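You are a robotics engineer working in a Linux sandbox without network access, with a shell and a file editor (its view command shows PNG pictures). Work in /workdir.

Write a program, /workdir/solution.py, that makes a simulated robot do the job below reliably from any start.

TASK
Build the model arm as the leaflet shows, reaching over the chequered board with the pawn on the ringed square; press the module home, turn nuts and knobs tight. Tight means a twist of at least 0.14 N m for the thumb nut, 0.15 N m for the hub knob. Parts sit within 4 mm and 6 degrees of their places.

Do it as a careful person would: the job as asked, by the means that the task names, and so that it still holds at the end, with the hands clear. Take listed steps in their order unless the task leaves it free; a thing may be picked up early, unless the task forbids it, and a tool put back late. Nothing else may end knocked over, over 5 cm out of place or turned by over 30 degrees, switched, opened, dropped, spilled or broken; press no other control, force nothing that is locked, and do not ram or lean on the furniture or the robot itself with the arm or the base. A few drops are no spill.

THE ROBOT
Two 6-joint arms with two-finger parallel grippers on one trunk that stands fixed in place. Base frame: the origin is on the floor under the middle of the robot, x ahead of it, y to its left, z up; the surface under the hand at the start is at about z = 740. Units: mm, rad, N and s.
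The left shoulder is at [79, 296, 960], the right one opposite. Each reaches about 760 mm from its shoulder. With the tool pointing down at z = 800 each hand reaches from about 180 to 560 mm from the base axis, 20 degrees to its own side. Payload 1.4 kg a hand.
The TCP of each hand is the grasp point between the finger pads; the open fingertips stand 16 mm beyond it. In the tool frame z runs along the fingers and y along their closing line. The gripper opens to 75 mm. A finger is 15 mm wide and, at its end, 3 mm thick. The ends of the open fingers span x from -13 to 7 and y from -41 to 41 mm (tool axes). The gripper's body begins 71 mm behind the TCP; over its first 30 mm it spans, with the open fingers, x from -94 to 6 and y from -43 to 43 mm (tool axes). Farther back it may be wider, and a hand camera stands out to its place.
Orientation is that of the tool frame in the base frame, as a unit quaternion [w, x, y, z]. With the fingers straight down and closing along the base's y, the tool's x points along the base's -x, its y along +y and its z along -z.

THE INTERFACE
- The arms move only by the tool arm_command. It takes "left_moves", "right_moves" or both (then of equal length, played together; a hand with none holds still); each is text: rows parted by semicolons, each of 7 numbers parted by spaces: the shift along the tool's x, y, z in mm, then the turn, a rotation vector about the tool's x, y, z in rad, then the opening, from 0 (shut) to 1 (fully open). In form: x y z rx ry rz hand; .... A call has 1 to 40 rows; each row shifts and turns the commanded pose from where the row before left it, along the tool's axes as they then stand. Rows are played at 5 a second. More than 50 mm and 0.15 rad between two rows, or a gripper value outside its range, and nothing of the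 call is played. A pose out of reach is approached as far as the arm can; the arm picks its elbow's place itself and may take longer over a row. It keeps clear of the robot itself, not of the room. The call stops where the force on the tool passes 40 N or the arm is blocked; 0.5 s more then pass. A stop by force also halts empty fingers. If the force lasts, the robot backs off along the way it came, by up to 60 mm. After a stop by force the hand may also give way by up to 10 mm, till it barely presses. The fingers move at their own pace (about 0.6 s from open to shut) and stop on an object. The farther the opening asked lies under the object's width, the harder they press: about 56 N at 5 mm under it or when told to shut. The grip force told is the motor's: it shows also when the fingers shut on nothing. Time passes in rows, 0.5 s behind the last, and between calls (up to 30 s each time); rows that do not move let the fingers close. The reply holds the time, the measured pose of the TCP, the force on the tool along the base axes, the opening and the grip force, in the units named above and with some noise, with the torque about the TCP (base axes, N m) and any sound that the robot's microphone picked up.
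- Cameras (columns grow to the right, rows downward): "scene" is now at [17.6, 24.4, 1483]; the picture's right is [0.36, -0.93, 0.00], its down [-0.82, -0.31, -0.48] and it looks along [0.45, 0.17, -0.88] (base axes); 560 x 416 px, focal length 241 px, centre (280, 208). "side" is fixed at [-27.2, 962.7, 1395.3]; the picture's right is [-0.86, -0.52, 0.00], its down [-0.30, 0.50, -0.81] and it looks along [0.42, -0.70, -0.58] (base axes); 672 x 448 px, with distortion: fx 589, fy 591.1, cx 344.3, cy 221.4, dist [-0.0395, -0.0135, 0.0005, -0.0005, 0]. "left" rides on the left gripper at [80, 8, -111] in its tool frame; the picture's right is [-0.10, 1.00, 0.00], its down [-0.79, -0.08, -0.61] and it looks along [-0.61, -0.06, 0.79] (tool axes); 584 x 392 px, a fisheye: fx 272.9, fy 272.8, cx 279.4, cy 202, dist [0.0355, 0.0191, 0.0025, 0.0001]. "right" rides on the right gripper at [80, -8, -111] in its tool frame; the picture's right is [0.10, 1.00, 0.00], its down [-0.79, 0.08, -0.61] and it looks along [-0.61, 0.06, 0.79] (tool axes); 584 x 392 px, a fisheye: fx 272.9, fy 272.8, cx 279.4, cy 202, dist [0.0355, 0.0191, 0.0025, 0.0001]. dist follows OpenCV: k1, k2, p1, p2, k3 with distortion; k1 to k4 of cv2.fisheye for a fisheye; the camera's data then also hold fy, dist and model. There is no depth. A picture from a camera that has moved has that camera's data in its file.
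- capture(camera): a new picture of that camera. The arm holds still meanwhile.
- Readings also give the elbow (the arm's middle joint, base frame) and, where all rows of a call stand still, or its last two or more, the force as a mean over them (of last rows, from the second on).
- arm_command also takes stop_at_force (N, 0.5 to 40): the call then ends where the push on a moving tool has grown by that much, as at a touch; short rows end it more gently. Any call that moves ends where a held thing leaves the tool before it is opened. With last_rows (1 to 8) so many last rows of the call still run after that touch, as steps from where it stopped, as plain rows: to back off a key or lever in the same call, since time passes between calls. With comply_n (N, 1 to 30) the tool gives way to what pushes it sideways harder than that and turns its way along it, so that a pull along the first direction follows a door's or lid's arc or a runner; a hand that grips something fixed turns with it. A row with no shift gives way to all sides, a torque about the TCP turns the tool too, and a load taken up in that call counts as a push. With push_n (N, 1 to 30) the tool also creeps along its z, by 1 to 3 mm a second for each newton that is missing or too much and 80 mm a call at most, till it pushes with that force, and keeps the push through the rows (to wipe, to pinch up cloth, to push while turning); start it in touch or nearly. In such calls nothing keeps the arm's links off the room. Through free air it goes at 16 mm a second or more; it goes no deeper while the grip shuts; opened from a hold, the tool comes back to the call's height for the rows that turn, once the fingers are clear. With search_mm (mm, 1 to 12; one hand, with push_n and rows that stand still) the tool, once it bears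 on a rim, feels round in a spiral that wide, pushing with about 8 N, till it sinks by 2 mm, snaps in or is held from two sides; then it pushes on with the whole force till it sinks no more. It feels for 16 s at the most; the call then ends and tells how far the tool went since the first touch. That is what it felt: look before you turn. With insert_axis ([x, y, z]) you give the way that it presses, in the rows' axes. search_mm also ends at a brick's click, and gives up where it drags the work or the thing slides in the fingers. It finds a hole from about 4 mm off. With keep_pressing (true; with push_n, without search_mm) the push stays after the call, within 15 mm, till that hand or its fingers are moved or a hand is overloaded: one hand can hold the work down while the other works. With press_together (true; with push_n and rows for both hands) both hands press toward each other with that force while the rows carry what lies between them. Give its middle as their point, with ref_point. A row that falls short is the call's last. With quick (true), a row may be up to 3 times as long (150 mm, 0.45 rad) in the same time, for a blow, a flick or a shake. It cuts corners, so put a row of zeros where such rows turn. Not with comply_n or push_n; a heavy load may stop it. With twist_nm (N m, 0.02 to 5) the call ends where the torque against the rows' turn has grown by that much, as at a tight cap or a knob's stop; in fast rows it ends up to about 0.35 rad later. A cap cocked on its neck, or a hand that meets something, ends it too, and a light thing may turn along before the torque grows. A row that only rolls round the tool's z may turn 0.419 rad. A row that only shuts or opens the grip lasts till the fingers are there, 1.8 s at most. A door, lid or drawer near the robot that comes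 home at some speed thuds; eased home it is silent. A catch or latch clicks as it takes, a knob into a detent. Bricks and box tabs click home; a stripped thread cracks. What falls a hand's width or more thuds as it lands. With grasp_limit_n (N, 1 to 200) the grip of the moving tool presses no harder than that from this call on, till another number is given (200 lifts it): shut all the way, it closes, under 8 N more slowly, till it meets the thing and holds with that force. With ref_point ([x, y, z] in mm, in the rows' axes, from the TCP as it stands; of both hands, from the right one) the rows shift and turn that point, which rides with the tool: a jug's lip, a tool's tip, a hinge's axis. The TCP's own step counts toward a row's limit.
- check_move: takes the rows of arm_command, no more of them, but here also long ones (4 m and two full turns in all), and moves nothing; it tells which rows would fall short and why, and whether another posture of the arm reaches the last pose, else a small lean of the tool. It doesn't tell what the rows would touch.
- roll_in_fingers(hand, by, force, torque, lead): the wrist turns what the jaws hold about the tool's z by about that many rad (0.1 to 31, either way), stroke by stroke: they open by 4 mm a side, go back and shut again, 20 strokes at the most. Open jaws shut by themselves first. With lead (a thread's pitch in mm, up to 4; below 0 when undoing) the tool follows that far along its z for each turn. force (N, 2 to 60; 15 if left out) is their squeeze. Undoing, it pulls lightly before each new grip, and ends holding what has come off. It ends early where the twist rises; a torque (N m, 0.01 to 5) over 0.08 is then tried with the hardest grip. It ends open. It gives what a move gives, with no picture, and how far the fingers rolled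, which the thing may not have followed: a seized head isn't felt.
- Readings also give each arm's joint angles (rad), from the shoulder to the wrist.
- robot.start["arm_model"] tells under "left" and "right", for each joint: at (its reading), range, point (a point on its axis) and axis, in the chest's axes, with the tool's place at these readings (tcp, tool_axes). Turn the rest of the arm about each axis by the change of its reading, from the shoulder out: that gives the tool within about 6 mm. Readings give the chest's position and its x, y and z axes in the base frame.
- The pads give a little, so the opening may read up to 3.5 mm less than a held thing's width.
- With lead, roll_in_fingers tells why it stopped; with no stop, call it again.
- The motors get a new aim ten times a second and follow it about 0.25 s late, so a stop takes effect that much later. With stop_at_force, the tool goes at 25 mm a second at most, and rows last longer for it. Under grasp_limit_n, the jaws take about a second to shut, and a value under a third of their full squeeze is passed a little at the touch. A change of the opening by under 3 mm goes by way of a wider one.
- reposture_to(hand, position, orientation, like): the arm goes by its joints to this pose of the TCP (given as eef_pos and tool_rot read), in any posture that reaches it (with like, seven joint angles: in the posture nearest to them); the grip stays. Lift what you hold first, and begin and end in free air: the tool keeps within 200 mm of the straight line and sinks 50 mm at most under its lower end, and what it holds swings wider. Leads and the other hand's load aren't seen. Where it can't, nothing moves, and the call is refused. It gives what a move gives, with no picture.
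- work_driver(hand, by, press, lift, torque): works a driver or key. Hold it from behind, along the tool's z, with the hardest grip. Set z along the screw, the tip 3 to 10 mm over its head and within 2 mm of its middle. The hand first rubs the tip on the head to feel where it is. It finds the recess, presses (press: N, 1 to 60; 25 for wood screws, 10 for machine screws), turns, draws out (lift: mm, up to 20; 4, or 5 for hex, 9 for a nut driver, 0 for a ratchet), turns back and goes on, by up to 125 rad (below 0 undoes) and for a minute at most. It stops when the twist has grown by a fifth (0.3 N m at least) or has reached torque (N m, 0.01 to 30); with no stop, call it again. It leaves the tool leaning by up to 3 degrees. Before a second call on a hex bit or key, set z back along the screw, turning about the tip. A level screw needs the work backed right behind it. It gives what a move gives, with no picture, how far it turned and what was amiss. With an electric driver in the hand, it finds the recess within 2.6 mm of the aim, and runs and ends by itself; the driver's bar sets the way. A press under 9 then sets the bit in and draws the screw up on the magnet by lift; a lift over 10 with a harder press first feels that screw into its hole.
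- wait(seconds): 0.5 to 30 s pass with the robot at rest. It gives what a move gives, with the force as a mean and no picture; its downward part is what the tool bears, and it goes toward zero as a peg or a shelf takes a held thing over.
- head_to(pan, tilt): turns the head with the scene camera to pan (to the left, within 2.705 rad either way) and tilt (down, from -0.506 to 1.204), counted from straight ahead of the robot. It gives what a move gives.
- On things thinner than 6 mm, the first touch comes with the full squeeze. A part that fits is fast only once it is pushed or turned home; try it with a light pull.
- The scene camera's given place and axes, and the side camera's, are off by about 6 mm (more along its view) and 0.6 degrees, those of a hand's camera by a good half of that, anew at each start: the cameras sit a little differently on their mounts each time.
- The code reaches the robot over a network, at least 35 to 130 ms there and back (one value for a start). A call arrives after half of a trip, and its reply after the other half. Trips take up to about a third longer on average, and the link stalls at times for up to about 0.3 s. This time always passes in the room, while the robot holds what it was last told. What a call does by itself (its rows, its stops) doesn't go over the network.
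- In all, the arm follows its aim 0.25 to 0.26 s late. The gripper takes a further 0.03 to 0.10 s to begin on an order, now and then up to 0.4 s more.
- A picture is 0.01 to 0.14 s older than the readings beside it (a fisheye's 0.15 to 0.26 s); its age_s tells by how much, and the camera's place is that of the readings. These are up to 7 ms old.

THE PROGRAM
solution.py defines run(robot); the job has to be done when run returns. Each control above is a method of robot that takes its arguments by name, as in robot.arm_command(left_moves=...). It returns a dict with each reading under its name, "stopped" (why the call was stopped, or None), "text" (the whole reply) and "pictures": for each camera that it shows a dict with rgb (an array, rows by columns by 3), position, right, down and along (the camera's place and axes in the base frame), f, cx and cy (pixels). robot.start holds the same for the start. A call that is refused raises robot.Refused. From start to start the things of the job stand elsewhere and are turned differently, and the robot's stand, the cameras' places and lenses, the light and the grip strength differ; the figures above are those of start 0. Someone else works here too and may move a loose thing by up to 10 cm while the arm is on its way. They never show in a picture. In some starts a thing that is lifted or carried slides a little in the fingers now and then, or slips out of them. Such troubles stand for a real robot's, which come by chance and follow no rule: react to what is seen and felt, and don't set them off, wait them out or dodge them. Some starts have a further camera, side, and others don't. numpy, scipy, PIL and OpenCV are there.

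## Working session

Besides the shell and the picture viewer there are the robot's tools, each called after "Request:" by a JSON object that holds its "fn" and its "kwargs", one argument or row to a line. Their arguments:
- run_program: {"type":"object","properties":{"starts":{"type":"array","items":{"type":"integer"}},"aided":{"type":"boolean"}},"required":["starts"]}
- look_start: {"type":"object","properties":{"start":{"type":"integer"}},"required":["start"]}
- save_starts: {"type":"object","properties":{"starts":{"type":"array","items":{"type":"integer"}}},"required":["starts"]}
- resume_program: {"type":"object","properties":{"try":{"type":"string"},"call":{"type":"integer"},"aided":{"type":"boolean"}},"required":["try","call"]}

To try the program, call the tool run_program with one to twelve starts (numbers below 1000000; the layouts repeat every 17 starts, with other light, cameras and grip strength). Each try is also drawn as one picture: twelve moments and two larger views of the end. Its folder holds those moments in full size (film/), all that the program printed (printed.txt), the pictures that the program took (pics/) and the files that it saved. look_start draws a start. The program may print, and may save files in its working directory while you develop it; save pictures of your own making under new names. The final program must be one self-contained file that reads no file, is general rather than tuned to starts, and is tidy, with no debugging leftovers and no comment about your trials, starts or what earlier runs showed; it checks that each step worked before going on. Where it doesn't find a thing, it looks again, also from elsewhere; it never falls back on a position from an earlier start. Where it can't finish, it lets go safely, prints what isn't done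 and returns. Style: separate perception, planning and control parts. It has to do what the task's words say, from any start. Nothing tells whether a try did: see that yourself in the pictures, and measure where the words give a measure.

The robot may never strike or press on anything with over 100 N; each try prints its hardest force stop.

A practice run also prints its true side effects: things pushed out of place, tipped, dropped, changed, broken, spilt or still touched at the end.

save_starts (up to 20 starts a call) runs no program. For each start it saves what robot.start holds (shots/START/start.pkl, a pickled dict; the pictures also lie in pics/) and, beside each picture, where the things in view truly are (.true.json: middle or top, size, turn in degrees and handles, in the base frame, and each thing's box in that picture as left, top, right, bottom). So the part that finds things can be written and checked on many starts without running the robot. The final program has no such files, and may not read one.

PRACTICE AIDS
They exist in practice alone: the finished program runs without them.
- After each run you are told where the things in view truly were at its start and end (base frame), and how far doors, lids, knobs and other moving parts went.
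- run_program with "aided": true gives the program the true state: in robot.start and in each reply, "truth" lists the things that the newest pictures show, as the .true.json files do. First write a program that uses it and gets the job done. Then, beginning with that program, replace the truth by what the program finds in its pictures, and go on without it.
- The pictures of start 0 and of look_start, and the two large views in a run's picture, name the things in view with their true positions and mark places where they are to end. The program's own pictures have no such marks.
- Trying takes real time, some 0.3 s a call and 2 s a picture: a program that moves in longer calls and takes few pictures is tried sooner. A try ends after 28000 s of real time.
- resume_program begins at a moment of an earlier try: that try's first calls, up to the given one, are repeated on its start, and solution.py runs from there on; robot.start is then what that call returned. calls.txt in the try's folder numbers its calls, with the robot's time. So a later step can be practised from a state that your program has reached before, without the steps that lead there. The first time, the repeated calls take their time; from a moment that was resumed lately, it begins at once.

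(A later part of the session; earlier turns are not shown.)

```bash
cd /workdir; cat src/f_kinematics.py src/g_planning.py
```

```text
# =============================================================================
# Planning: what an arm can reach
# =============================================================================

MOVING_JOINTS = [0, 1, 3, 4, 5, 6]
LINK_MASSES = np.array([1.4, 1.0, 0.45, 0.4, 0.7])
LEAST_ELBOW_BEND = 0.42
PAST_THE_MIDDLE = 190


class Kinematics:
    """One arm: a turntable, three pitch joints, a sideways wrist joint and a roll joint."""

    def __init__(self, model, chest):
        self.rest = np.array(model["at"])[MOVING_JOINTS]
        self.limits = np.array(model["range"])[MOVING_JOINTS]
        self.limits[2, 0] = max(self.limits[2, 0], LEAST_ELBOW_BEND)
        self.points = transform(chest, np.array(model["point"])[MOVING_JOINTS])
        self.axes = unit(np.array(model["axis"])[MOVING_JOINTS]) @ chest[:3, :3].T
        self.tool = chest @ make_pose(model["tcp"], orthonormal(np.transpose(model["tool_axes"])))
        self.base = self.points[0]
        wrist = self.points[5] + self.axes[5] * ((self.points[4] - self.points[5]) @ self.axes[5])
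        self.wrist = transform(inverse(self.tool), wrist)
        self.shoulder = np.array([norm((self.points[1] - self.base)[:2]), self.points[1, 2]])
        self.lengths = norm(np.diff(np.vstack([self.points[1:4], wrist]), axis=0))
        self.rest_angles = self._angles(self.tool)
        self.signs = np.sign([wrap(self._angles(self.forward(self.rest + step)) - self.rest_angles)[i]
                              for i, step in enumerate(0.02 * np.eye(6))])

    def chain(self, joints):
        """A point on each joint's axis, the axes, and the tool's pose."""
        motion, points, axes = np.eye(4), [], []
        for point, axis, angle in zip(self.points, self.axes, joints - self.rest):
            points.append(transform(motion, point))
            axes.append(motion[:3, :3] @ axis)
            motion = turned(motion, axes[-1] * angle, points[-1])
        return np.array(points), np.array(axes), motion @ self.tool

    def forward(self, joints):
        return self.chain(joints)[2]

    def jacobian_and_load(self, joints):
        """The tool's step per rad of each joint, gravity's torque (N m) on each, the tool's pose."""
        points, axes, tool = self.chain(joints)
        middles = np.vstack([(points[1:3] + points[2:4]) / 2, points[4:], points[5] + 30 * tool[:3, 2]])
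        borne = np.triu(np.tile(LINK_MASSES, (6, 1)), -1)
        moments = 9.81e-3 * (borne @ middles - borne.sum(1)[:, None] * points)
        load = moments[:, 0] * axes[:, 1] - moments[:, 1] * axes[:, 0]
        return np.c_[np.cross(axes, tool[:3, 3] - points), axes].T, load, tool

    def _angles(self, poses):
        """The arm's geometric angles at tool poses; NaN beyond its reach."""
        wrist = poses[..., :3, :3] @ self.wrist + poses[..., :3, 3]
        offset = (wrist - self.base) * (1, 1, 0)
        out = unit(offset)
        aside = np.cross(UP, out)
        finger, closing = poses[..., :3, 2], poses[..., :3, 1]
        pitch = np.arctan2(finger[..., 2], (finger * out).sum(-1))
        swing = np.arcsin((finger * aside).sum(-1).clip(-1, 1))
        roll = np.arctan2((np.cross(aside, closing) * finger).sum(-1), (aside * closing).sum(-1))
        upper, fore, hand = self.lengths
        ahead = norm(offset) - self.shoulder[0] - hand * np.cos(pitch)
        above = wrist[..., 2] - self.shoulder[1] - hand * np.sin(pitch)
        cosine = (ahead ** 2 + above ** 2 - upper ** 2 - fore ** 2) / (2 * upper * fore)
        bend = np.where(np.abs(cosine) < 1, np.arccos(np.clip(cosine, -1, 1)), np.nan)
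        lift = np.arctan2(above, ahead) + np.arctan2(fore * np.sin(bend), upper + fore * np.cos(bend))
        return np.stack([np.arctan2(out[..., 1], out[..., 0]), lift, bend,
                         pitch - lift + bend, swing, roll], -1)

    def joints(self, poses):
        return self.rest + self.signs * (self._angles(np.asarray(poses)) - self.rest_angles)


class Reach:
    """Kinematics in terms of the tool's true poses and the joints' readings."""

    def __init__(self, arm, offsets, mount, extension):
        self.arm, self.offsets, self.mount, self.extension = arm, offsets, mount, extension
        self.base = arm.base
        self.low = arm.limits[:, 0] - offsets.clip(max=0)
        self.high = arm.limits[:, 1] - offsets.clip(min=0)

    def joints(self, poses):
        return self.arm.joints(inverse(self.mount) @ poses @ inverse(self.extension)) - self.offsets

    def forward(self, joints):
        return self.mount @ self.arm.forward(joints + self.offsets) @ self.extension

    def margin(self, poses):
        """How far the joint nearest to its end is from it; negative out of reach."""
        poses = np.asarray(poses)
        joints = self.joints(poses)
        room = np.minimum(joints - self.low, self.high - joints).min(-1)
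        own_side = poses[..., 1, 3] * np.sign(self.base[1]) + PAST_THE_MIDDLE
        return np.nan_to_num(np.minimum(room, own_side / 400), nan=-1.0)

    def outward(self, point):
        return unit((point - self.base) * (1, 1, 0))

    def pose_at(self, bearing, radius, height, lean):
        """A tool pose by its bearing (degrees, toward the arm's own side) and outward lean."""
        turn = level_pose(*self.base[:2], 0, bearing * DEG * np.sign(self.base[1]))
        return turn @ make_pose((radius, 0, height), leaning_axes(lean * DEG))


def leaning_axes(lean):
    """The axes of a tool that has its camera toward -x and points down and, by the lean, along x."""
    return rotation((0, -lean, 0)) @ np.diag([-1.0, 1.0, -1.0])
# =============================================================================
# Planning: grasps, stopovers and paths
# =============================================================================

LEANS = np.array([-33, -24, -12, 0, 8, 16, 24, 32, 39, 45, 50, 56]) * DEG
JAW_GAPS = (10.0, 6.0, 3.5)
HOVER = 12.0
LEAST_MARGIN = 0.04
FURNITURE = (block(600, 0, 1000, 1800, TABLE_Z - 50, TABLE_Z) + block(0, 0, 330, 900, 600, 905)
             + block(0, 0, 100, 110, 900, 1500) + block(60, 300, 130, 130, 900, 1030)
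             + block(60, -300, 130, 130, 900, 1030))


@dataclass
class Berth:
    """A pose of a part at rest, and how far it has to rise to come free."""
    pose: np.ndarray
    depth: float = 0.0


@dataclass
class Transfer:
    """One pick and place, with the tool's pose in the part's frame before and after the jaws shut."""
    cost: float
    side: str
    grip: Grip
    approach: np.ndarray
    grasp: np.ndarray
    target: Berth
    pick_opening: float
    release_opening: float


def grasp_of(grip, yaw, lean, roll=0.0):
    """The tool's pose with the end of the fingers over the grip's middle, at the tips' height."""
    axes = rotation((0, 0, yaw)) @ rotation((roll, 0, 0)) @ leaning_axes(lean)
    anchor = axes @ (np.clip(lean / (8 * DEG), -4, 2.5) - 0.5, 0, FINGERTIP)
    lowest = min(axes[2] @ (x, side * (grip.width / 2 + 9), FINGERTIP)
                 for x in (-7, FINGER_FRONT) for side in (-1, 1))
    return make_pose((grip.x - anchor[0], grip.y - anchor[1], grip.tip - lowest), axes)


@cache
def grasps_of(kind):
    """Grips, each with a row of equivalent grasps: as the part is held, and as it is approached."""
    yaws = {"y": (0, 180), "x": (90, 270), "any": range(0, 360, 10)}
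    symmetries = np.array([level_pose(yaw=2 * np.pi * turn / kind.turns) for turn in range(kind.turns)])
    grips, *grasps = zip(*(
        (grip, symmetries @ grasp_of(grip, yaw * DEG, lean),
         symmetries @ grasp_of(grip, yaw * DEG + grip.swing, lean, grip.roll))
        for grip in kind.grips for yaw in yaws[grip.across]
        if yaw - yaws[grip.across][0] < 360 / kind.turns for lean in LEANS))
    return grips, *np.array(grasps)


def headroom(kind, grip, berth):
    """How far the hand rises at a berth to be clear of it, with the part or without."""
    return max(berth.depth, kind.shape.height - grip.tip) + HOVER


def reach_cost(reach, tools, rise):
    """How awkward tool poses are for an arm that also has to rise from them."""
    margin = np.minimum(*(reach.margin(tools + np.multiply.outer(height, level_pose(z=1) - np.eye(4)))
                          for height in (-6, rise)))
    lean = np.arccos(np.clip(-tools[..., 2, 2], -1, 1))
    cost = 0.8 * np.maximum(1 - margin / 0.16, 0) + (lean / (38 * DEG)) ** 2
    return np.where(margin > LEAST_MARGIN, cost, np.inf)


class Planner:
    """Plans for one part, among the things that stand round it."""

    def __init__(self, reaches, obstacles):
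        self.reaches, self.things = reaches, obstacles
        self.obstacles = obstacles + FURNITURE
        self._openings = {}

    def opening_at(self, tool, width):
        """The cost of the tightness round a grip, and how far the hand can open there."""
        key = width, *np.rint(tool[:3].ravel() * 50)
        if key not in self._openings:
            best = np.inf, None
            for cost, jaw_gap in zip((0, 0.1, 0.4), JAW_GAPS):
                opening = width + 2 * jaw_gap
                if cost >= best[0] or opening > FULL_OPENING:
                    continue
                gap = self.obstacles.gap(hand_hull(opening), raised(tool, 3), 4)
                if gap > 1.5 and self.obstacles.gap(hand_hull(opening), raised(tool, 35), 2) > 1.5:
                    best = min(best, (cost + 0.3 * (4 - gap), opening))
            self._openings[key] = best
        return self._openings[key]

    def _best_turn(self, tools, costs, width):
        """Cost, index and opening of the best of some equivalent tool poses."""
        best = np.inf, 0, None
        for index in np.argsort(costs):
            if costs[index] >= best[0]:
                break
            cost, opening = self.opening_at(tools[index], width)
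            if costs[index] + cost < best[0]:
                best = costs[index] + cost, index, opening
        return best

    def _options(self, kind, source, target):
        """Every hand and grasp with its least cost and, for both ends, its poses and costs."""
        grips, held, approached = grasps_of(kind)
        for side, reach in self.reaches.items():
            ends = []
            for berth, grasps, weight in ((source, approached, 0.6), (target, held, 1.0)):
                rise = np.array([[headroom(kind, grip, berth)] for grip in grips])
                ends += berth.pose @ grasps, weight * reach_cost(reach, berth.pose @ grasps, rise)
            least = ends[1].min(1) + ends[3].min(1)
            for i in np.flatnonzero(least < np.inf):
                yield least[i] + grips[i].cost, side, grips[i], held[i], *(end[i] for end in ends)

    def transfer(self, kind, source, target, limit=np.inf):
        """The best way, if any costs less than the limit, to take a part from one berth to another."""
        best = None
        options = sorted(self._options(kind, source, target), key=lambda option: option[0])
        for least, side, grip, held, picks, pick_costs, places, place_costs in options:
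            if least >= limit:
                break
            span = (grip.width + 18 * abs(np.sin(grip.swing))) / np.cos(grip.swing)
            pick_cost, i, pick_opening = self._best_turn(picks, pick_costs, round(span))
            swung = picks[i] @ inverse(held[i])
            if pick_cost >= limit or grip.swing and self.things.gap(kind.shape, swung, 3) < 3:
                continue
            place_cost, j, release_opening = self._best_turn(places, place_costs, grip.width)
            if pick_cost + place_cost + grip.cost < limit:
                limit = pick_cost + place_cost + grip.cost
                best = Transfer(limit, side, grip, inverse(source.pose) @ picks[i], held[i],
                                Berth(places[j] @ inverse(held[i]), target.depth),
                                pick_opening, min(release_opening, grip.width + 12))
        return best

    def free_spots(self, kind, table):
        """Berths on the table, well clear of everything, before each arm and between the two."""
        blocked = (footprint(self.things) | (table == 0)).astype(np.float32)
        half = int((kind.shape.radius + 30) / CELL)
        centred = level_pose(*-kind.shape.middle[:2])
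        for yaw in np.arange(0, 359 / kind.turns, 30) * DEG:
            turn = level_pose(yaw=yaw) @ centred
            cells = footprint(kind.shape.at(turn), -CELL * half, (2 * half + 1,) * 2)
            room = cv2.dilate(cells, round_kernel(18)).astype(np.float32)
            spots = MAP_CORNER + CELL * np.argwhere(cv2.filter2D(blocked, -1, room) < 0.5)
            anchors = (300, 0), (400, 0), (380, 280), (380, -280)
            for index in {norm(spots - anchor).argmin() for anchor in anchors if len(spots)}:
                yield Berth(level_pose(*spots[index], TABLE_Z) @ turn)

    def route(self, kind, source, target, table):
        """The transfers to the target: one, or two by way of a stopover on the table."""
        direct = self.transfer(kind, source, target)
        best, limit = ([direct], direct.cost - 1.2) if direct else ([], np.inf)
        if limit < 0.5:
            return best

        def least_cost(spot):
            return sum(min((option[0] for option in self._options(kind, *leg)), default=np.inf)
                       for leg in ((source, spot), (spot, target)))

        spots = [(least_cost(spot), spot) for spot in self.free_spots(kind, table)]
        for least, spot in sorted(spots, key=lambda entry: entry[0]):
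            first = least < limit - 0.2 and self.transfer(kind, source, spot, limit)
            second = first and self.transfer(kind, first.target, target, limit - first.cost)
            if second:
                best, limit = [first, second], first.cost + second.cost
        return best

    def stroke(self, grip, seat):
        """The hand, its first pose and the angle of the best clockwise stroke on a nut or knob."""
        step, best = 10 * DEG, (0, None, None, 0)
        for lean, (side, reach) in itertools.product(sorted(LEANS, key=abs), self.reaches.items()):
            ease = np.cos(lean) ** 4
            if best[0] >= ease * LONGEST_STROKE:
                break
            tools = np.array([seat @ grasp_of(grip, -yaw, lean) for yaw in np.arange(36) * step])
            free = [cost < np.inf and self.obstacles.gap(hand_hull(grip.width + 12), tool, 3) > 2
                    for tool, cost in zip(tools, reach_cost(reach, tools, 22))]
            for first in range(len(tools)):
                angle = min((np.argmin(np.r_[np.roll(free, -first), False]) - 1) * step, LONGEST_STROKE)
                if ease * angle > best[0]:
                    best = ease * angle, side, tools[first], angle
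        return best[1:]

    def path(self, side, start, goal, hull):
        """Joint angles to pass between two tool poses with a hull clear of everything, or None."""
        reach = self.reaches[side]
        ends = [(pose[:3, 3], self.obstacles.gap(hull, pose, PATH_GAP)) for pose in (start, goal)]
        near = norm(goal[:2, 3] - start[:2, 3]) < 50
        lowest = max(start[2, 3], goal[2, 3], TABLE_Z + CRUISE_HEIGHT + hull.height)
        routes = ([lifted(reach, start, lowest + rise, radius), lifted(reach, goal, lowest + rise, radius)]
                  for rise in (10, 40, 70, 100, 140, 190) for radius in (np.inf, 420, 320))
        for vias in itertools.chain([[]] * int(near), routes):
            corners = reach.joints(np.array([start, *vias, goal]))
            if not np.isnan(corners).any() and all(reach.margin(via) > 0 for via in vias):
                if all(self._leg_is_clear(reach, *leg, hull, ends) for leg in itertools.pairwise(corners)):
                    return corners
        return None

    def _leg_is_clear(self, reach, first, last, hull, ends):
        count = int(norm((last - first) * JOINT_LEVERS) / 18) + 2
        for joints in np.linspace(first, last, count)[1:]:
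            tool = reach.forward(joints)
            needed = min(PATH_GAP, *(gap - 2 + 0.12 * norm(tool[:2, 3] - end[:2]) for end, gap in ends))
            if self.obstacles.gap(hull, tool, max(needed, 1)) < needed:
                return False
        return True


LONGEST_STROKE = 200 * DEG
PATH_GAP = 16.0
CRUISE_HEIGHT = 45.0
JOINT_LEVERS = np.array([500, 450, 350, 250, 200, 120])


def lifted(reach, tool, height, radius):
    """A tool pose at this height and within this radius, leaning as little more as need be."""
    out = reach.outward(tool[:3, 3])
    excess = max((tool[:3, 3] - reach.base) @ out - radius, 0)
    tool = shifted(tool, UP * (height - tool[2, 3]) - out * excess)
    poses = [turned(tool, np.cross(out, UP) * lean * DEG, tool[:3, 3])
             for lean in (0, 6, -6, 12, -12, 20, 30, 40, 50, 60, 75)]
    return poses[np.argmax(reach.margin(poses) > LEAST_MARGIN)]
```

```bash
cd /workdir; cat src/h_arms.py src/i_builder.py
```

```text
# =============================================================================
# Control: moving the arms
# =============================================================================

ROW_SHIFT, ROW_TURN, CALL_ROWS = 46.0, 0.145, 40
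JOINT_STIFFNESS = np.array([80, 80, 80, 10, 10, 10.0])  # N m per rad


class Setback(Exception):
    """Something has not gone as planned; the step can be taken up again."""


def eased(count):
    """Shares of a way for rows that start and end gently."""
    weights = np.r_[0.5, np.ones(max(count - 1, 0)), 0.5, 0.2]
    return np.cumsum(weights) / weights.sum()


def rows_between(start, end, shift=ROW_SHIFT, turn=ROW_TURN):
    step = step_between(start, end)
    return int(max(norm(step[:3]) / shift, norm(step[3:]) / turn)) + 1


def straight(start, end, shares):
    return [stepped(start, step_between(start, end) * share) for share in shares]


class Arms:
    """Sends rows to the robot and keeps the belief abreast of its readings."""

    def __init__(self, robot):
        start = robot.start
        chest = make_pose(start["chest position"], orthonormal(np.transpose(start["chest axes"])))
        self.robot, self.reply = robot, start
        self.kinematics = {side: Kinematics(start["arm_model"][side], chest) for side in SIDES}
        self.belief = Belief(self.kinematics)
        self.commands = {side: self.reading(side) for side in SIDES}
        self.openings = {side: min(self.width(side), FULL_OPENING) for side in SIDES}
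        self._take(start)

    def joints(self, side):
        return np.array(self.reply[f"{side}_joint angles"])[MOVING_JOINTS]

    def reading(self, side):
        return make_pose(self.reply[f"{side}_eef_pos"],
                         self.kinematics[side].forward(self.joints(side))[:3, :3])

    def width(self, side):
        return self.reply[f"{side}_gripper_width"]

    def _take(self, reply):
        self.reply = reply
        for side in SIDES:
            reading = self.reading(side)
            pressing = reading[2, 3] - self.commands[side][2, 3] > 4
            self.belief.arm_moved(side, reading, self.joints(side),
                                  UP * reply[f"{side}_force"][2] * pressing)

    def play(self, paths, **options):
        """Commands each given hand through its poses, which are meant as readings."""
        sides, last, poses = list(paths), [self.commands[side] for side in paths], []
        for goals in zip(*paths.values()):
            count = max(map(rows_between, last, goals))
            poses += zip(*(straight(a, b, np.arange(1, count + 1) / count) for a, b in zip(last, goals)))
            last = goals
        for first in range(0, len(poses), CALL_ROWS):
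            self._call(dict(zip(sides, zip(*poses[first:first + CALL_ROWS]))), options)

    def _call(self, paths, options):
        moves = {}
        for side, poses in paths.items():
            steps = [inverse(a) @ b for a, b in zip((self.commands[side], *poses), poses)]
            rows = [np.r_[step[:3, 3], rotation_vector(step), self.openings[side] / FULL_OPENING]
                    for step in steps]
            moves[f"{side}_moves"] = "; ".join(" ".join(f"{value:.5f}" for value in row) for row in rows)
        reply = self.robot.arm_command(**moves, **options)
        self.commands.update({side: make_pose(poses[-1][:3, 3], orthonormal(poses[-1][:3, :3]))
                              for side, poses in paths.items()})
        self._take(reply)
        trouble = reply["stopped"] or "approached as far as" in reply["text"] and "a pose was out of reach"
        if trouble:
            self.commands.update({side: self.reading(side) for side in paths})
            raise Setback(trouble)

    def sweep(self, goals):
        """Takes hands to readings by turning their joints evenly."""
        ways = {side: (self.kinematics[side], self.joints(side), self.kinematics[side].joints(goal))
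                for side, goal in goals.items()}
        shares = eased(max(self._rows_for(*way) for way in ways.values()))
        self.play({side: [arm.forward(first + (last - first) * share) for share in (*shares, 1, 1)]
                   for side, (arm, first, last) in ways.items()})

    @staticmethod
    def _rows_for(arm, first, last):
        poses = [arm.forward(joints) for joints in np.linspace(first, last, 5)]
        return max(rows_between(a, b, ROW_SHIFT / 4.6, ROW_TURN / 4.1) for a, b in itertools.pairwise(poses))

    def follow(self, side, corners, goal):
        """Passes through rows of joint angles, and ends with the tool truly at the goal."""
        arm, poses = self.kinematics[side], []
        for first, last in itertools.pairwise(corners):
            poses += [arm.forward(first + (last - first) * share)
                      for share in eased(self._rows_for(arm, first, last))]
        end = self.belief.reading_for(side, goal)
        rest = step_between(poses[-1], end)
        self.play({side: [stepped(pose, rest * (i + 1) / len(poses)) for i, pose in enumerate(poses)]
                   + [end]})
        drift = step_between(self.commands[side], self.reading(side))
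        log('  follow drift', sv(drift))  #DEV
        self.commands[side] = stepped(self.commands[side], 0.3 * drift)

    def command_for(self, side, tool):
        """The command that makes the step from the tool's true pose to another."""
        return stepped(self.commands[side],
                       step_between(self.reading(side), self.belief.reading_for(side, tool)))

    def move(self, side, tool, pace=15.0, rest=0):
        """Takes the tool straight to a true pose at `pace` mm a row, then rests for some rows."""
        start, end = self.commands[side], self.command_for(side, tool)
        count = rows_between(start, end, pace, 0.1)
        self.play({side: straight(start, end, eased(count) if count > 2 else (0.5, 1)) + [end] * rest})

    def set_opening(self, side, opening, **options):
        self.openings[side] = opening
        self.play({side: [self.commands[side]]}, **options)

    def relax(self, side):
        """Brings the command back to where the tool is, so that it barely presses."""
        start, end = self.commands[side], raised(self.reading(side), -1)
        self.play({side: straight(start, end, eased(rows_between(start, end, 12))[1:])})

    def loaded(self, side, force, point, twist=0.0):
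        """The command under which a tool that cannot move presses down at a point, and twists."""
        arm, joints = self.kinematics[side], self.joints(side)
        lever = (point - self.belief.tool(side)[:3, 3]) / 1000
        wrench = np.r_[-UP * force / 1000, np.cross(lever, -UP * force) + UP * twist]
        return arm.forward(joints + arm.jacobian_and_load(joints)[0].T @ wrench / JOINT_STIFFNESS)
# =============================================================================
# Control: the job
# =============================================================================

# Poses of a hand as bearing (degrees, outward), radius, height and lean (degrees).
PARKED = (35, 290, 935, -8)
INNER_LOOKOUTS = ((-38, 420, 930, 8), (-35, 520, 930, 22), (-45, 290, 930, -8))
OUTER_LOOKOUTS = ((-5, 290, 930, -8), (-5, 420, 930, 8), (-10, 520, 930, 22), (25, 520, 930, 22),
                  (30, 420, 930, 8), PARKED)
STAND_DEPTH = 51.0
ATTEMPTS = 8
NUDGE = on_table(3, 1.5)


class Builder:
    def __init__(self, robot):
        self.robot = robot
        self.arms = Arms(robot)
        self.belief = self.arms.belief
        self.world = World(self.belief)
        self.busy = None
        self.held = None

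    # ----- looking

    def capture(self, camera):
        return self.robot.capture(camera=camera)["pictures"][camera]

    def look(self, side, *things, upsets=None):
        """Takes a picture with a hand, and fits the baseboard and these things to it."""
        upsets = {BOARD: NUDGE, **(upsets or {})}
        view, fits = View(self.capture(side)), {}
        for thing in dict.fromkeys((BOARD, *things)):
            self.world.aim(view, side, self.arms.width(side))
            fits[thing] = self.world.observe(view, side, thing, upsets.get(thing))
        return fits

    def lookout(self, side, place):
        return Reach(self.arms.kinematics[side], np.zeros(6), np.eye(4), np.eye(4)).pose_at(*place)

    def survey(self):
        """Finds the baseboard and the parts, and learns the arms' errors on the way."""
        arms, world = self.arms, self.world
        for side in SIDES:
            world.mount_camera(side, self.robot.start["pictures"][side], arms.width(side))
        arms.sweep({side: self.lookout(side, PARKED) for side in SIDES})
        self.robot.head_to(pan=0.1, tilt=0.95)
        scene = View(self.capture("scene"))
        board = find_baseboard(scene)
        leaflet = find_leaflet(scene, board)
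        world.add(BOARD, BASEBOARD.shape, board, on_table(8, 1.0))
        rounds = [((side,), place) for side in SIDES for place in (*INNER_LOOKOUTS, OUTER_LOOKOUTS[0])]
        taken = []
        for sides, place in rounds + [(SIDES, place) for place in OUTER_LOOKOUTS[1:]]:
            arms.sweep({side: self.lookout(side, place) for side in sides})
            for side in sides:
                taken.append((View(self.capture(side)), side, arms.width(side), self.belief.postures[side]))
                world.observe(world.aim(*taken[-1]), side, BOARD)
        views = [world.aim(*entry) for entry in taken]
        world.scenery = LEAFLET_SHAPE.at(self.belief.pose(BOARD) @ inverse(board) @ leaflet)
        missing = list(STEPS)
        for thorough in (False, True):
            if missing:
                table_map = TableMap(views, world.all_but())
                if not thorough:
                    first_map = table_map
                missing = self.enter(find_parts(table_map, [LOADED_STAND if step.kind is MODEL_GRIPPER else step.kind for step in missing], thorough), missing)
        world.table = first_map.table
        world.scenery += first_map.clutter(world.all_but())
        log('missing', [step.name for step in missing])  #DEV

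    def enter(self, found, steps):
        """Gives found parts to steps, the leftmost to the earliest; returns the steps left."""
        steps = list(steps)
        for kind, pose in sorted(found, key=lambda entry: -entry[1][1, 3]):
            doubt, base = on_table(4, 3 + 100 / kind.shape.radius * (kind.turns != ROUND)), None
            if kind is LOADED_STAND:
                self.world.add(STAND, STAND_SHAPE, pose, doubt)
                kind, pose, doubt, base = MODEL_GRIPPER, raised(pose, STAND_FLOOR), spread(0.5, [1, 1, 3]), STAND
            step = next(step for step in steps if step.kind is kind)
            steps.remove(step)
            self.world.add(step.name, kind.shape, pose, doubt, base)
        return steps

    # ----- moving about

    def planner(self, *without):
        return Planner({side: self.belief.reach(side) for side in SIDES}, self.world.all_but(*without))

    def travel(self, side, goal, opening=None):
        """Takes a hand, with what it holds, to a pose; the other hand makes way first."""
        if self.busy not in (None, side):
            self.park()
        self.busy = side
        hull = hand_hull(round(max(self.arms.width(side), opening or 0)))
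        if self.held:
            hull += self.world.shapes[self.held].at(self.belief.poses[self.held])
        corners = self.planner(self.held).path(side, self.belief.tool(side), goal, hull)
        if corners is None:
            raise Setback("no free way")
        if opening is not None:
            self.arms.openings[side] = opening
        self.arms.follow(side, corners, goal)

    def park(self):
        if self.busy:
            self.travel(self.busy, self.belief.reach(self.busy).pose_at(*PARKED))
            self.busy = None

    def carry(self, pose, **options):
        """Takes the held part straight to a pose."""
        self.arms.move(self.busy, pose @ inverse(self.belief.poses[self.held]), **options)

    # ----- picking up

    def berth(self, thing):
        pose = self.belief.pose(thing)
        in_stand = norm(pose[:2, 3] - self.belief.pose(STAND)[:2, 3]) < 8
        return Berth(pose, STAND_DEPTH if in_stand else 0.0)

    def pick(self, step, transfer):
        arms, belief, thing, side, grip = self.arms, self.belief, step.name, transfer.side, transfer.grip
        source = self.berth(thing)
        rise = headroom(step.kind, grip, source)
        self.travel(side, raised(source.pose @ transfer.approach, rise), transfer.pick_opening)
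        if not self.look(side, *[STAND] * (source.depth > 0), thing, upsets={thing: on_table(8, 10)})[thing].good:
            raise Setback("the part is not where it was")
        goal = belief.pose(thing) @ transfer.approach
        if norm(goal[:2, 3] - belief.tool(side)[:2, 3]) > 3:
            arms.move(side, raised(goal, rise - 4))
        arms.move(side, raised(goal, 8))
        arms.move(side, raised(goal, 4))
        log('  pick near', sv(step_between(goal, belief.tool(side))))  #DEV
        arms.move(side, raised(goal, -4 if grip.tip < 3.5 else 0), pace=5)
        log('  pick down', sv(step_between(goal, belief.tool(side))), arms.reply[side + '_force'])  #DEV
        if belief.tool(side)[2, 3] > goal[2, 3] + 2:
            arms.move(side, raised(goal, -1), pace=5)
            log('  pick down', sv(step_between(goal, belief.tool(side))), arms.reply[side + '_force'])  #DEV
        arms.set_opening(side, 0, grasp_limit_n=200)
        log('  shut', arms.width(side), grip.width, arms.reply[side + '_grip_force'], sv(step_between(goal, belief.tool(side))))  #DEV
        if not max(grip.width - 5, 1) < arms.width(side) < grip.width + 4:
            raise Setback("the fingers have missed the part")
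        self.attach(step, transfer)
        arms.move(side, raised(belief.tool(side), source.depth + HOVER + 4), pace=10)

    def attach(self, step, transfer):
        """Notes that a part now rides in a hand, squared and centred by the jaws."""
        belief, thing, side, grip = self.belief, step.name, transfer.side, transfer.grip
        tool = belief.tool(side)
        pose = belief.pose(thing) @ transfer.approach @ inverse(transfer.grasp)
        middle = transform(pose, (grip.x, grip.y, grip.tip + 3))
        across = pose[:3, :3] @ transfer.grasp[:3, 1]
        flat = grip.across != "any" and step.kind.turns != ROUND
        twist = np.cross(across, tool[:3, 1])
        pose = turned(pose, twist if flat else twist * (1, 1, 0), middle)
        pose = shifted(pose, -tool[:3, 1] * ((middle - tool[:3, 3]) @ tool[:3, 1]))
        belief.put(thing, pose, spread(0.01, 0.01), side, side)
        axes = np.c_[np.cross(tool[:3, 1], UP), tool[:3, 1], UP]
        rough = 3 if grip.swing or grip.roll else 1
        belief.loosen([thing], rough ** 2 * spread([0.9, 0.3, 0.6], [0.7, 1.0, 0.7 if flat else 2], axes), middle)
        self.held = thing

    # ----- putting in place

    def look_at_load(self, *things):
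        side, thing = self.busy, self.held
        tool = self.belief.tool(side)
        lever = step_carrier(self.belief.pose(thing)[:3, 3] - transform(tool, (0, 0, 10)))
        slip = lever @ spread([3, 0.4, 3], [2, 8, 3], tool) @ lever.T
        if not self.look(side, *things, thing, upsets={thing: slip})[thing].good:
            log('  LOAD NOT SEEN')  #DEV

    def set_down(self, step, transfer):
        """Puts the held part on the table."""
        goal = transfer.target.pose
        self.travel(transfer.side, raised(goal, HOVER + 4) @ inverse(self.belief.poses[self.held]))
        self.look_at_load()
        self.carry(raised(goal, 4))
        self.carry(raised(goal, -5), pace=4)
        pose = self.belief.pose(step.name)
        log('  set down', sv(step_between(goal, pose)))  #DEV
        self.release(step, transfer, level_pose(*pose[:2, 3], TABLE_Z, yaw_of(pose)), on_table(1.5, 3), None)

    def release(self, step, transfer, pose, doubt, base):
        arms, side = self.arms, transfer.side
        arms.relax(side)
        self.belief.put(step.name, pose, doubt, base)
        self.held = None
        arms.set_opening(side, transfer.release_opening)
        arms.move(side, raised(self.belief.tool(side), headroom(step.kind, transfer.grip, transfer.target)), rest=1)

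    def insert(self, step, transfer):
        """Brings the held part over its seat and feels it in."""
        belief, world, side = self.belief, self.world, transfer.side
        pitch = 2 * np.pi / step.kind.turns
        turn = level_pose(yaw=pitch * round(yaw_of(inverse(world.seat(step)) @ transfer.target.pose) / pitch))
        self.travel(side, raised(world.seat(step) @ turn, step.entry + HOVER) @ inverse(belief.poses[self.held]))
        for attempt in range(5):
            self.look_at_load(*step.landmarks)
            seat = world.seat(step) @ turn
            self.line_up(seat, step.entry)
            if self.feel_in(step, seat):
                break
            self.arms.relax(side)
            self.carry(raised(belief.pose(self.held), seat[2, 3] + step.entry + HOVER - belief.pose(self.held)[2, 3]), pace=8, rest=1)
            belief.loosen([self.held], spread(0.3, 0.7))
        else:
            raise Setback("the part does not go in")
        if step.press:
            self.press(step, seat)
        self.release(step, transfer, world.seat(step), spread([0.6, 0.6, 0.5], [1, 1, 2.5]), step.base)

    def offset_from(self, seat):
        return step_between(seat, self.belief.pose(self.held))

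    def line_up(self, seat, entry):
        """Lowers the held part, correcting as it goes, till it is about to touch."""
        for height in (7, 4.5, 2.5, 1.5, 1, 0.5):
            self.carry(seat @ level_pose(z=entry + height))
            offset = self.offset_from(seat @ level_pose(z=entry))
            log('  line', sv(offset))  #DEV
            if offset[2] < 3.5 and norm(offset[:2]) < 0.6:
                break

    def feel_in(self, step, seat):
        """Lowers the held part under a light push, and wiggles it where it sticks."""
        arms, side = self.arms, self.busy
        aim = height = self.offset_from(seat)[2]
        wiggles = 0
        for _ in range(14):
            goal = max(-7, height - (9 if height > step.entry - 2 else 13))
            tool = self.belief.tool(side)
            arms.move(side, shifted(tool, seat[:3, 2] * (goal - aim)), pace=4)
            aim, before, height = goal, height, self.offset_from(seat)[2]
            log('  feel aim %.1f' % aim, sv(self.offset_from(seat)), arms.reply[side + '_force'])  #DEV
            if height > 1.8 and height - aim > 5.5:
                if wiggles == 3:
                    break
                wiggles += 1
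                self.wiggle(step.kind, 2 + 2 * wiggles)
                height = self.offset_from(seat)[2]
                log('  wiggled', sv(self.offset_from(seat)), arms.reply[side + '_force'])  #DEV
            if height < 1.8 and aim < -5:
                return True
        return bool(step.press) and height < step.entry - 1.5

    def wiggle(self, kind, radius):
        """Takes the command round in a widening spiral, turning to and fro, and back."""
        side = self.busy
        command = self.arms.commands[side]
        shares = np.arange(1, 19) / 18
        twist = min(0.5 * radius / kind.shape.radius, 8 * DEG) * (kind.turns != ROUND)
        steps = [share * np.array([radius * np.cos(angle), radius * np.sin(angle), 0,
                                   0, 0, twist * np.sin(1.7 * angle)])
                 for share, angle in zip(np.sqrt(shares), 5 * np.pi * shares)]
        self.arms.play({side: [stepped(command, step) for step in steps] + [command]})

    def press(self, step, seat):
        arms, side = self.arms, self.busy
        for force in (8, 15, 22, 30):
            arms.play({side: straight(arms.commands[side], arms.loaded(side, force, seat[:3, 3]), eased(3))})
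            log('  press', force, sv(self.offset_from(seat)), arms.reply[side + '_force'])  #DEV
            if "click" in arms.reply["text"]:
                break

    def screw(self, step):
        arms, belief = self.arms, self.belief
        grip = Grip(0, 0, "y", step.kind.grips[0].width, 4.5)
        side, first, angle = self.planner(step.name).stroke(grip, self.world.seat(step))
        log(' stroke', side, angle / DEG, np.arccos(-first[2, 2]) / DEG)  #DEV
        grasp = inverse(self.world.seat(step)) @ first
        self.travel(side, raised(first, 30), grip.width + 12)
        self.look(side, *step.landmarks, step.name, upsets={step.name: spread([0.5, 0.5, 6], 3)})
        seat = self.world.seat(step)
        log('  misfit', self.world.misfit(step))  #DEV
        arms.move(side, raised(seat @ grasp, 24))
        arms.move(side, seat @ grasp)
        poses = [belief.reading_for(side, seat @ level_pose(yaw=-share * angle) @ grasp)
                 for share in (0, *eased(int(angle / 0.14) + 1))]
        for stroke in range(int(60 / angle)):
            arms.set_opening(side, 0, grasp_limit_n=12)
            width = arms.width(side)
            arms.play({side: [raised(pose, -4 * (i + 1) / len(poses)) for i, pose in enumerate(poses[1:])]})
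            twist = arms.reply[side + '_torque'][2]
            log('  turned', stroke, width, arms.width(side), sv(step_between(seat @ level_pose(yaw=-angle) @ grasp, belief.tool(side))), arms.reply[side + '_force'], arms.reply[side + '_torque'])  #DEV
            if stroke % 2 == 0: self.look(side, step.name, upsets={step.name: spread([0.5, 0.5, 6], 3)}); log('  misfit', self.world.misfit(step))  #DEV
            if twist > 0.13:
                for k in range(3): arms.set_opening(side, 0); log('   hold', arms.reply[side + '_torque'])  #DEV
            arms.set_opening(side, grip.width + 12)
            if twist > 0.13:
                break
            arms.play({side: poses[-2::-1]})
        arms.move(side, raised(belief.tool(side), 30), rest=1)

    # ----- the steps

    def mount(self, step):
        world, thing = self.world, step.name
        for _ in range(3):
            route = self.planner(thing).route(step.kind, self.berth(thing), Berth(world.seat(step), step.entry), world.table)
            if not route:
                raise Setback("out of reach")
            log('==', thing, [(t.side, round(t.cost, 1), t.grip, round(np.arcsin(-t.grasp[2, 0]) / DEG)) for t in route])  #DEV
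            self.pick(step, route[0])
            if len(route) == 1:
                break
            self.set_down(step, route[0])
        self.insert(step, route[0])
        world.mounted.append(thing)
        self.look(self.busy, *step.landmarks, thing, upsets={thing: spread([2, 2, 6], [5, 5, 6])})
        log(' misfit', world.misfit(step) / (1, 1, DEG, DEG))  #DEV
        if step.twist:
            self.screw(step)
            self.look(self.busy, *step.landmarks, thing, upsets={thing: spread([2, 2, 6], [5, 5, 6])})
            log(' misfit', world.misfit(step) / (1, 1, DEG, DEG))  #DEV
```

```bash
cd /workdir; cut -c1-210 runs/007_start13/log.txt
```

```text
0 t0 mount left 0.93
0 t0 mount right 0.89
5 t11   see baseboard 0.83/0.83 n1283 s2 [7.8 5.3 2.1 0.8 1.2 -1.9] 
7 t14   see baseboard 0.94/0.94 n229 s5 [1.6 0.5 1.0 -0.1 -0.1 0.6] 
9 t16   see baseboard 0.82/0.82 n1262 s2 [-1.6 1.5 0.5 0.1 0.1 -0.1] 
11 t20   see baseboard 0.80/0.80 n1303 s3 [-1.4 0.2 -2.4 0.4 0.2 -0.0] 
13 t24   see baseboard 0.86/0.86 n1174 s2 [0.6 19.1 11.3 3.0 -0.3 1.6] 
15 t26   see baseboard 0.83/0.83 n1235 s4 [3.6 -1.0 -0.5 -0.1 -0.1 -0.3] 
17 t30   see baseboard 0.97/0.97 n361 s1 [-0.8 -0.0 0.5 0.0 0.1 0.1] 
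19 t33   see baseboard 0.86/0.86 n1517 s1 [0.6 -1.2 -1.0 -0.1 -0.0 0.1] 
21 t35   see baseboard 0.78/0.78 n1253 s2 [0.9 -0.3 -0.3 0.1 -0.2 0.0] 
22 t35   see baseboard 0.89/0.89 n1134 s2 [0.8 -0.1 -0.5 -0.0 0.0 0.1] 
24 t38   see baseboard 0.87/0.87 n208 s2 [-0.4 0.3 0.9 0.0 0.1 -0.1] 
25 t38   see baseboard 0.95/0.95 n306 s2 [-1.0 0.1 -0.1 -0.1 0.1 0.1] 
27 t41   see baseboard 0.00/0.00 n0 s0 [0.0 0.0 0.0 0.0 0.0 0.0] 
28 t41   see baseboard 0.00/0.00 n0 s0 [0.0 0.0 0.0 0.0 0.0 0.0] 
30 t44   see baseboard 0.77/0.77 n70 s2 [1.5 1.4 -0.4 0.1 -0.1 0.1] 
31 t44   see baseboard 0.00/0.00 n0 s0 [0.0 0.0 0.0 0.0 0.0 0.0] 
33 t46   see baseboard 0.71/0.71 n966 s1 [1.6 0.3 -0.5 0.1 -0.1 0.1] 
34 t46   see baseboard 0.79/0.79 n103 s0 [-0.8 0.2 -0.8 -0.0 0.1 0.0] 
34 t46 missing []
34 t46 left [0.0 0.4 -0.3 -1.4 -0.6 1.4] [-10.7 0.1 -5.1]
34 t46 right [0.0 0.2 -0.0 1.7 1.7 1.4] [1.6 1.1 -7.6]
34 t46 == pawn [('right', np.float64(0.0), Grip(x=0, y=0, across='y', width=9, tip=10, cost=0.0, swing=0.0, roll=0.0), 0)]
35 t70   follow drift [1.9 -1.9 2.2 -0.2 -0.2 -0.1]
36 t70   see baseboard 0.86/0.86 n1303 s2 [1.1 0.5 0.6 0.2 -0.1 -0.1] [1.1 0.5 0.6 0.2 -0.1 -0.1]
36 t70   see pawn 0.76/0.76 n28 s0 [-0.2 0.1 -1.3 0.3 -0.1 -0.0] [-0.3 0.1 -1.3 0.3 -0.1 -0.0]
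38 t73   pick near [-0.1 0.5 3.8 -0.1 -0.1 0.1]
39 t74   pick down [-0.1 -0.6 -0.9 -0.0 -0.1 -0.0] [1.2, 0.8, 1.3]
40 t75   shut 7.5 9 59.3 [-1.1 0.2 -1.2 0.1 0.3 -0.0]
42 t80   follow drift [-0.7 -0.0 2.3 0.0 0.1 0.2]
43 t80   see baseboard 0.85/0.85 n1168 s3 [0.4 1.7 0.5 0.2 -0.0 0.0] [0.4 1.7 0.5 0.2 -0.0 0.0]
43 t80   see pawn 0.70/0.71 n8 s0 [-0.1 -0.3 -0.0 0.3 -0.2 0.0] [-0.0 -0.4 -0.3 0.3 -0.1 -0.2]
43 t80   LOAD NOT SEEN
44 t82   line [-0.0 1.6 6.9 0.1 -0.1 0.1]
45 t83   line [0.1 0.2 4.3 0.0 -0.1 -0.2]
46 t84   line [-1.0 -1.0 1.9 -0.2 0.1 -0.2]
47 t85   line [0.2 0.3 1.8 0.1 -0.2 0.2]
48 t87   feel aim -7.0 [0.7 0.3 2.0 0.1 -0.2 0.2] [-0.8, -0.4, 4.8]
49 t91   wiggled [1.9 2.4 1.8 0.6 -0.3 0.3] [-1.6, -0.1, 2.3]
53 t94   see baseboard 0.85/0.85 n1189 s2 [-0.3 -0.0 0.3 -0.1 0.1 -0.1] [-0.3 -0.0 0.3 -0.1 0.0 -0.1]
53 t94   see pawn 0.44/0.71 n31 s2 [-1.3 0.2 1.1 0.6 -0.1 -0.0] [2.3 3.5 3.7 1.8 -0.6 0.0]
53 t94   UPSET pawn
53 t94  misfit [4.1 3.0 1.8 0.0]
53 t94 == battery [('left', np.float64(0.0), Grip(x=0, y=0, across='x', width=32, tip=9, cost=0.0, swing=0.0, roll=0.0), 0)]
54 t102   follow drift [-0.6 1.6 -0.1 0.1 0.1 0.3]
55 t106   follow drift [0.5 -0.4 4.5 -0.2 -0.4 -0.0]
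56 t106   see baseboard 0.77/0.77 n46 s0 [-0.1 -0.6 0.1 -0.0 0.0 -0.0] [-0.1 -0.5 -0.1 0.0 -0.0 -0.0]
56 t106   see battery 0.80/0.80 n171 s0 [1.8 -0.1 -0.3 0.1 -0.1 0.1] [1.8 -0.1 -0.3 0.1 -0.1 0.1]
58 t109   pick near [1.0 0.6 3.8 0.1 -0.3 0.1]
59 t110   pick down [0.8 0.6 0.2 0.1 -0.0 0.0] [-5.0, 0.1, 1.0]
60 t111   shut 31.1 32 58.7 [1.1 0.7 -1.6 0.1 0.0 0.1]
62 t117   follow drift [2.2 1.9 -1.2 -0.1 -0.1 -0.0]
63 t117   see baseboard 0.88/0.88 n865 s0 [-0.1 -0.1 0.1 0.1 0.1 0.0] [-0.1 -0.1 0.1 0.1 0.1 0.0]
63 t117   see battery 0.86/0.86 n135 s1 [0.5 -0.0 -0.5 -0.5 -0.0 -0.1] [0.6 -0.2 -0.6 -1.0 -0.1 -0.4]
64 t119   line [0.3 -1.6 8.0 -0.0 -0.2 0.2]
65 t120   line [-2.0 -0.2 4.0 0.2 0.5 -0.0]
66 t121   line [0.3 -0.8 2.6 -0.1 -0.1 0.0]
67 t122   line [0.1 -0.5 1.0 -0.1 -0.1 0.1]
68 t124   feel aim -1.5 [-0.1 -0.2 1.7 -0.1 -0.1 0.1] [-1.2, 1.1, 1.3]
69 t125   feel aim -7.0 [-0.1 -0.3 2.1 -0.1 -0.1 0.1] [0.5, -0.4, 4.2]
70 t129   wiggled [-0.9 -1.0 1.9 -0.4 0.2 -0.1] [-4.1, 1.4, 3.7]
71 t130   feel aim -7.0 [-0.5 -0.9 2.0 -0.4 0.3 0.1] [-1.4, 1.1, 3.6]
72 t135   wiggled [-0.7 -0.1 1.7 -0.5 0.1 0.0] [-5.4, 1.2, 4.4]
76 t138   see baseboard 0.87/0.86 n866 s10 [-0.1 -1.1 1.5 -0.0 -0.1 -0.1] [-0.1 -1.1 1.4 -0.0 -0.1 -0.1]
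76 t138   see battery 0.78/0.78 n148 s6 [-0.8 0.2 1.9 -0.0 -0.3 0.1] [-1.1 0.2 2.4 -0.0 0.0 0.1]
76 t138  misfit [0.2 0.8 0.3 0.1]
76 t138 == driver board [('left', np.float64(0.0), Grip(x=8, y=0, across='y', width=8, tip=3, cost=0.0, swing=0.0, roll=0.0), 0)]
77 t143   follow drift [0.5 -1.1 1.5 0.1 -0.1 0.0]
78 t143   see baseboard 0.73/0.76 n97 s4 [1.2 1.7 -1.8 0.1 0.1 0.1] [-1.3 3.6 -1.0 0.0 0.1 -0.5]
78 t143   see driver board 0.66/0.66 n266 s2 [0.1 1.6 -1.0 0.1 0.2 0.3] [0.1 1.6 -1.0 0.1 0.2 0.4]
81 t147   pick near [0.4 0.6 4.5 0.2 -0.2 -0.0]
82 t148   pick down [0.4 0.9 -2.0 0.1 -0.2 0.1] [-1.4, -0.8, 3.1]
83 t149   shut 7.0 8 59.1 [0.6 0.8 -1.8 0.2 -0.1 0.1]
85 t155   follow drift [0.9 -0.0 0.9 -0.0 0.1 0.3]
86 t155   see baseboard 0.74/0.74 n745 s8 [2.2 0.6 0.2 0.4 -0.4 -0.0] [2.2 0.6 0.2 0.4 -0.4 -0.0]
86 t155   see driver board 0.68/0.69 n223 s2 [0.1 -0.7 -0.6 -0.5 0.5 -0.3] [0.1 -0.8 -0.7 -0.6 0.7 -0.3]
87 t157   line [0.2 -1.6 7.0 -0.1 0.1 -0.2]
88 t158   line [-0.6 -0.3 4.5 -0.1 0.2 -0.2]
89 t159   line [-1.3 0.4 2.5 0.1 -0.0 0.2]
90 t160   line [-1.8 0.7 0.2 0.2 0.2 0.2]
91 t161   line [0.4 0.5 0.0 0.1 -0.1 -0.1]
92 t162   line [0.5 0.1 0.1 0.1 -0.1 -0.2]
93 t164   feel aim -0.9 [0.1 -0.0 2.8 0.2 0.1 -0.1] [0.4, -0.8, 2.6]
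94 t165   feel aim -7.0 [0.5 0.3 2.0 0.3 0.1 -0.1] [0.4, -0.9, 5.9]
95 t169   wiggled [0.8 0.9 1.7 0.1 -0.5 0.3] [-1.4, 0.1, 4.9]
99 t173   see baseboard 0.76/0.76 n682 s2 [-0.4 0.7 -0.6 0.1 0.0 -0.0] [-0.4 0.7 -0.5 0.1 0.0 0.0]
99 t173   see driver board 0.68/0.69 n248 s3 [-0.4 -0.0 1.1 -0.0 0.5 0.1] [-0.4 0.1 1.3 0.1 0.6 0.1]
99 t173  misfit [0.4 0.5 0.5 0.1]
99 t173 == module [('left', np.float64(0.0), Grip(x=0, y=0, across='y', width=15, tip=6, cost=0.0, swing=0.0, roll=0.0), 0)]
100 t179   follow drift [1.0 0.2 0.7 0.1 -0.1 -0.4]
101 t179   see baseboard 0.70/0.71 n145 s4 [0.1 1.5 0.7 -0.0 -0.1 -0.1] [-0.5 1.7 1.3 -0.1 -0.1 -0.2]
101 t179   see module 0.62/0.62 n99 s1 [1.8 -0.8 0.8 -0.1 0.1 -0.6] [1.9 -0.7 -0.2 0.1 0.0 -0.7]
103 t182   pick near [-0.1 -0.5 4.8 -0.1 -0.0 0.2]
104 t183   pick down [-1.0 -0.2 -1.7 -0.1 0.4 0.0] [-4.4, -1.6, 0.7]
105 t184   shut 13.8 15 59.4 [-0.5 -0.5 -1.7 -0.2 0.2 -0.3]
107 t191   follow drift [0.1 -0.1 0.1 -0.0 -0.1 0.5]
108 t191   see baseboard 0.76/0.76 n693 s2 [0.3 0.4 -0.4 0.2 -0.1 -0.0] [0.3 0.4 -0.4 0.2 -0.1 -0.1]
108 t191   see driver board 0.71/0.71 n228 s1 [0.1 0.2 0.3 0.2 0.1 -0.0] 
108 t191   see module 0.67/0.70 n74 s1 [0.1 0.7 0.8 0.5 0.4 -0.0] [-0.0 2.2 2.2 2.1 0.9 0.1]
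109 t193   line [0.6 -0.1 6.6 -0.1 -0.1 -0.1]
110 t194   line [0.7 -0.8 5.9 -0.1 -0.1 -0.2]
111 t195   line [-1.3 0.5 2.0 0.3 0.5 -0.1]
112 t196   line [0.8 0.1 1.8 0.3 -0.1 0.2]
113 t197   line [0.9 0.2 1.4 0.2 -0.1 -0.2]
114 t198   line [0.8 0.3 1.0 0.1 -0.2 -0.1]
115 t200   feel aim -1.5 [1.0 0.3 6.0 0.0 -0.4 0.0] [0.1, -0.2, 5.2]
116 t204   TEXT heard: snap
116 t204   wiggled [1.1 -0.1 2.2 0.0 -0.7 0.7] [0.9, 0.9, 2.5]
117 t205   feel aim -7.0 [0.8 -0.2 2.4 -0.1 -0.6 0.7] [-0.8, -0.8, 6.8]
118 t210   wiggled [1.2 0.3 2.4 0.4 -1.1 0.6] [-0.5, -0.9, 5.7]
119 t212   feel aim -7.0 [1.1 0.8 2.4 0.3 -1.0 0.7] [-0.6, -0.7, 7.0]
120 t216   wiggled [1.3 0.6 2.8 -0.1 -0.8 0.9] [0.5, -1.9, 8.1]
121 t217   feel aim -7.0 [1.1 0.7 2.5 0.0 -0.7 0.8] [-1.0, 0.9, 6.8]
122 t219   press 8 [0.6 0.3 2.4 0.0 -0.5 0.9] [0.3, 0.1, 8.6]
123 t221   press 15 [0.1 0.1 3.0 -0.1 -0.5 0.8] [0.0, -0.2, 16.4]
124 t222   press 22 [-0.4 -0.0 3.3 -0.0 -0.5 0.6] [0.7, 1.3, 23.1]
125 t224   press 30 [-4.5 1.4 0.2 0.3 0.5 0.7] [0.3, 0.3, 29.4]
129 t228   see baseboard 0.75/0.75 n685 s2 [-0.5 0.3 0.0 -0.1 0.1 0.1] [-0.5 0.3 0.0 -0.1 0.1 0.1]
129 t228   see driver board 0.64/0.64 n205 s2 [-0.1 0.5 0.6 -0.1 0.2 -0.1] 
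129 t228   see module 0.73/0.76 n98 s4 [-0.2 1.6 2.5 -0.7 0.4 0.7] [-0.4 2.6 4.9 -1.7 0.8 0.1]
129 t228  misfit [0.3 0.2 0.6 0.7]
130 t235   follow drift [0.5 -1.7 1.4 -0.0 0.1 -0.4]
```

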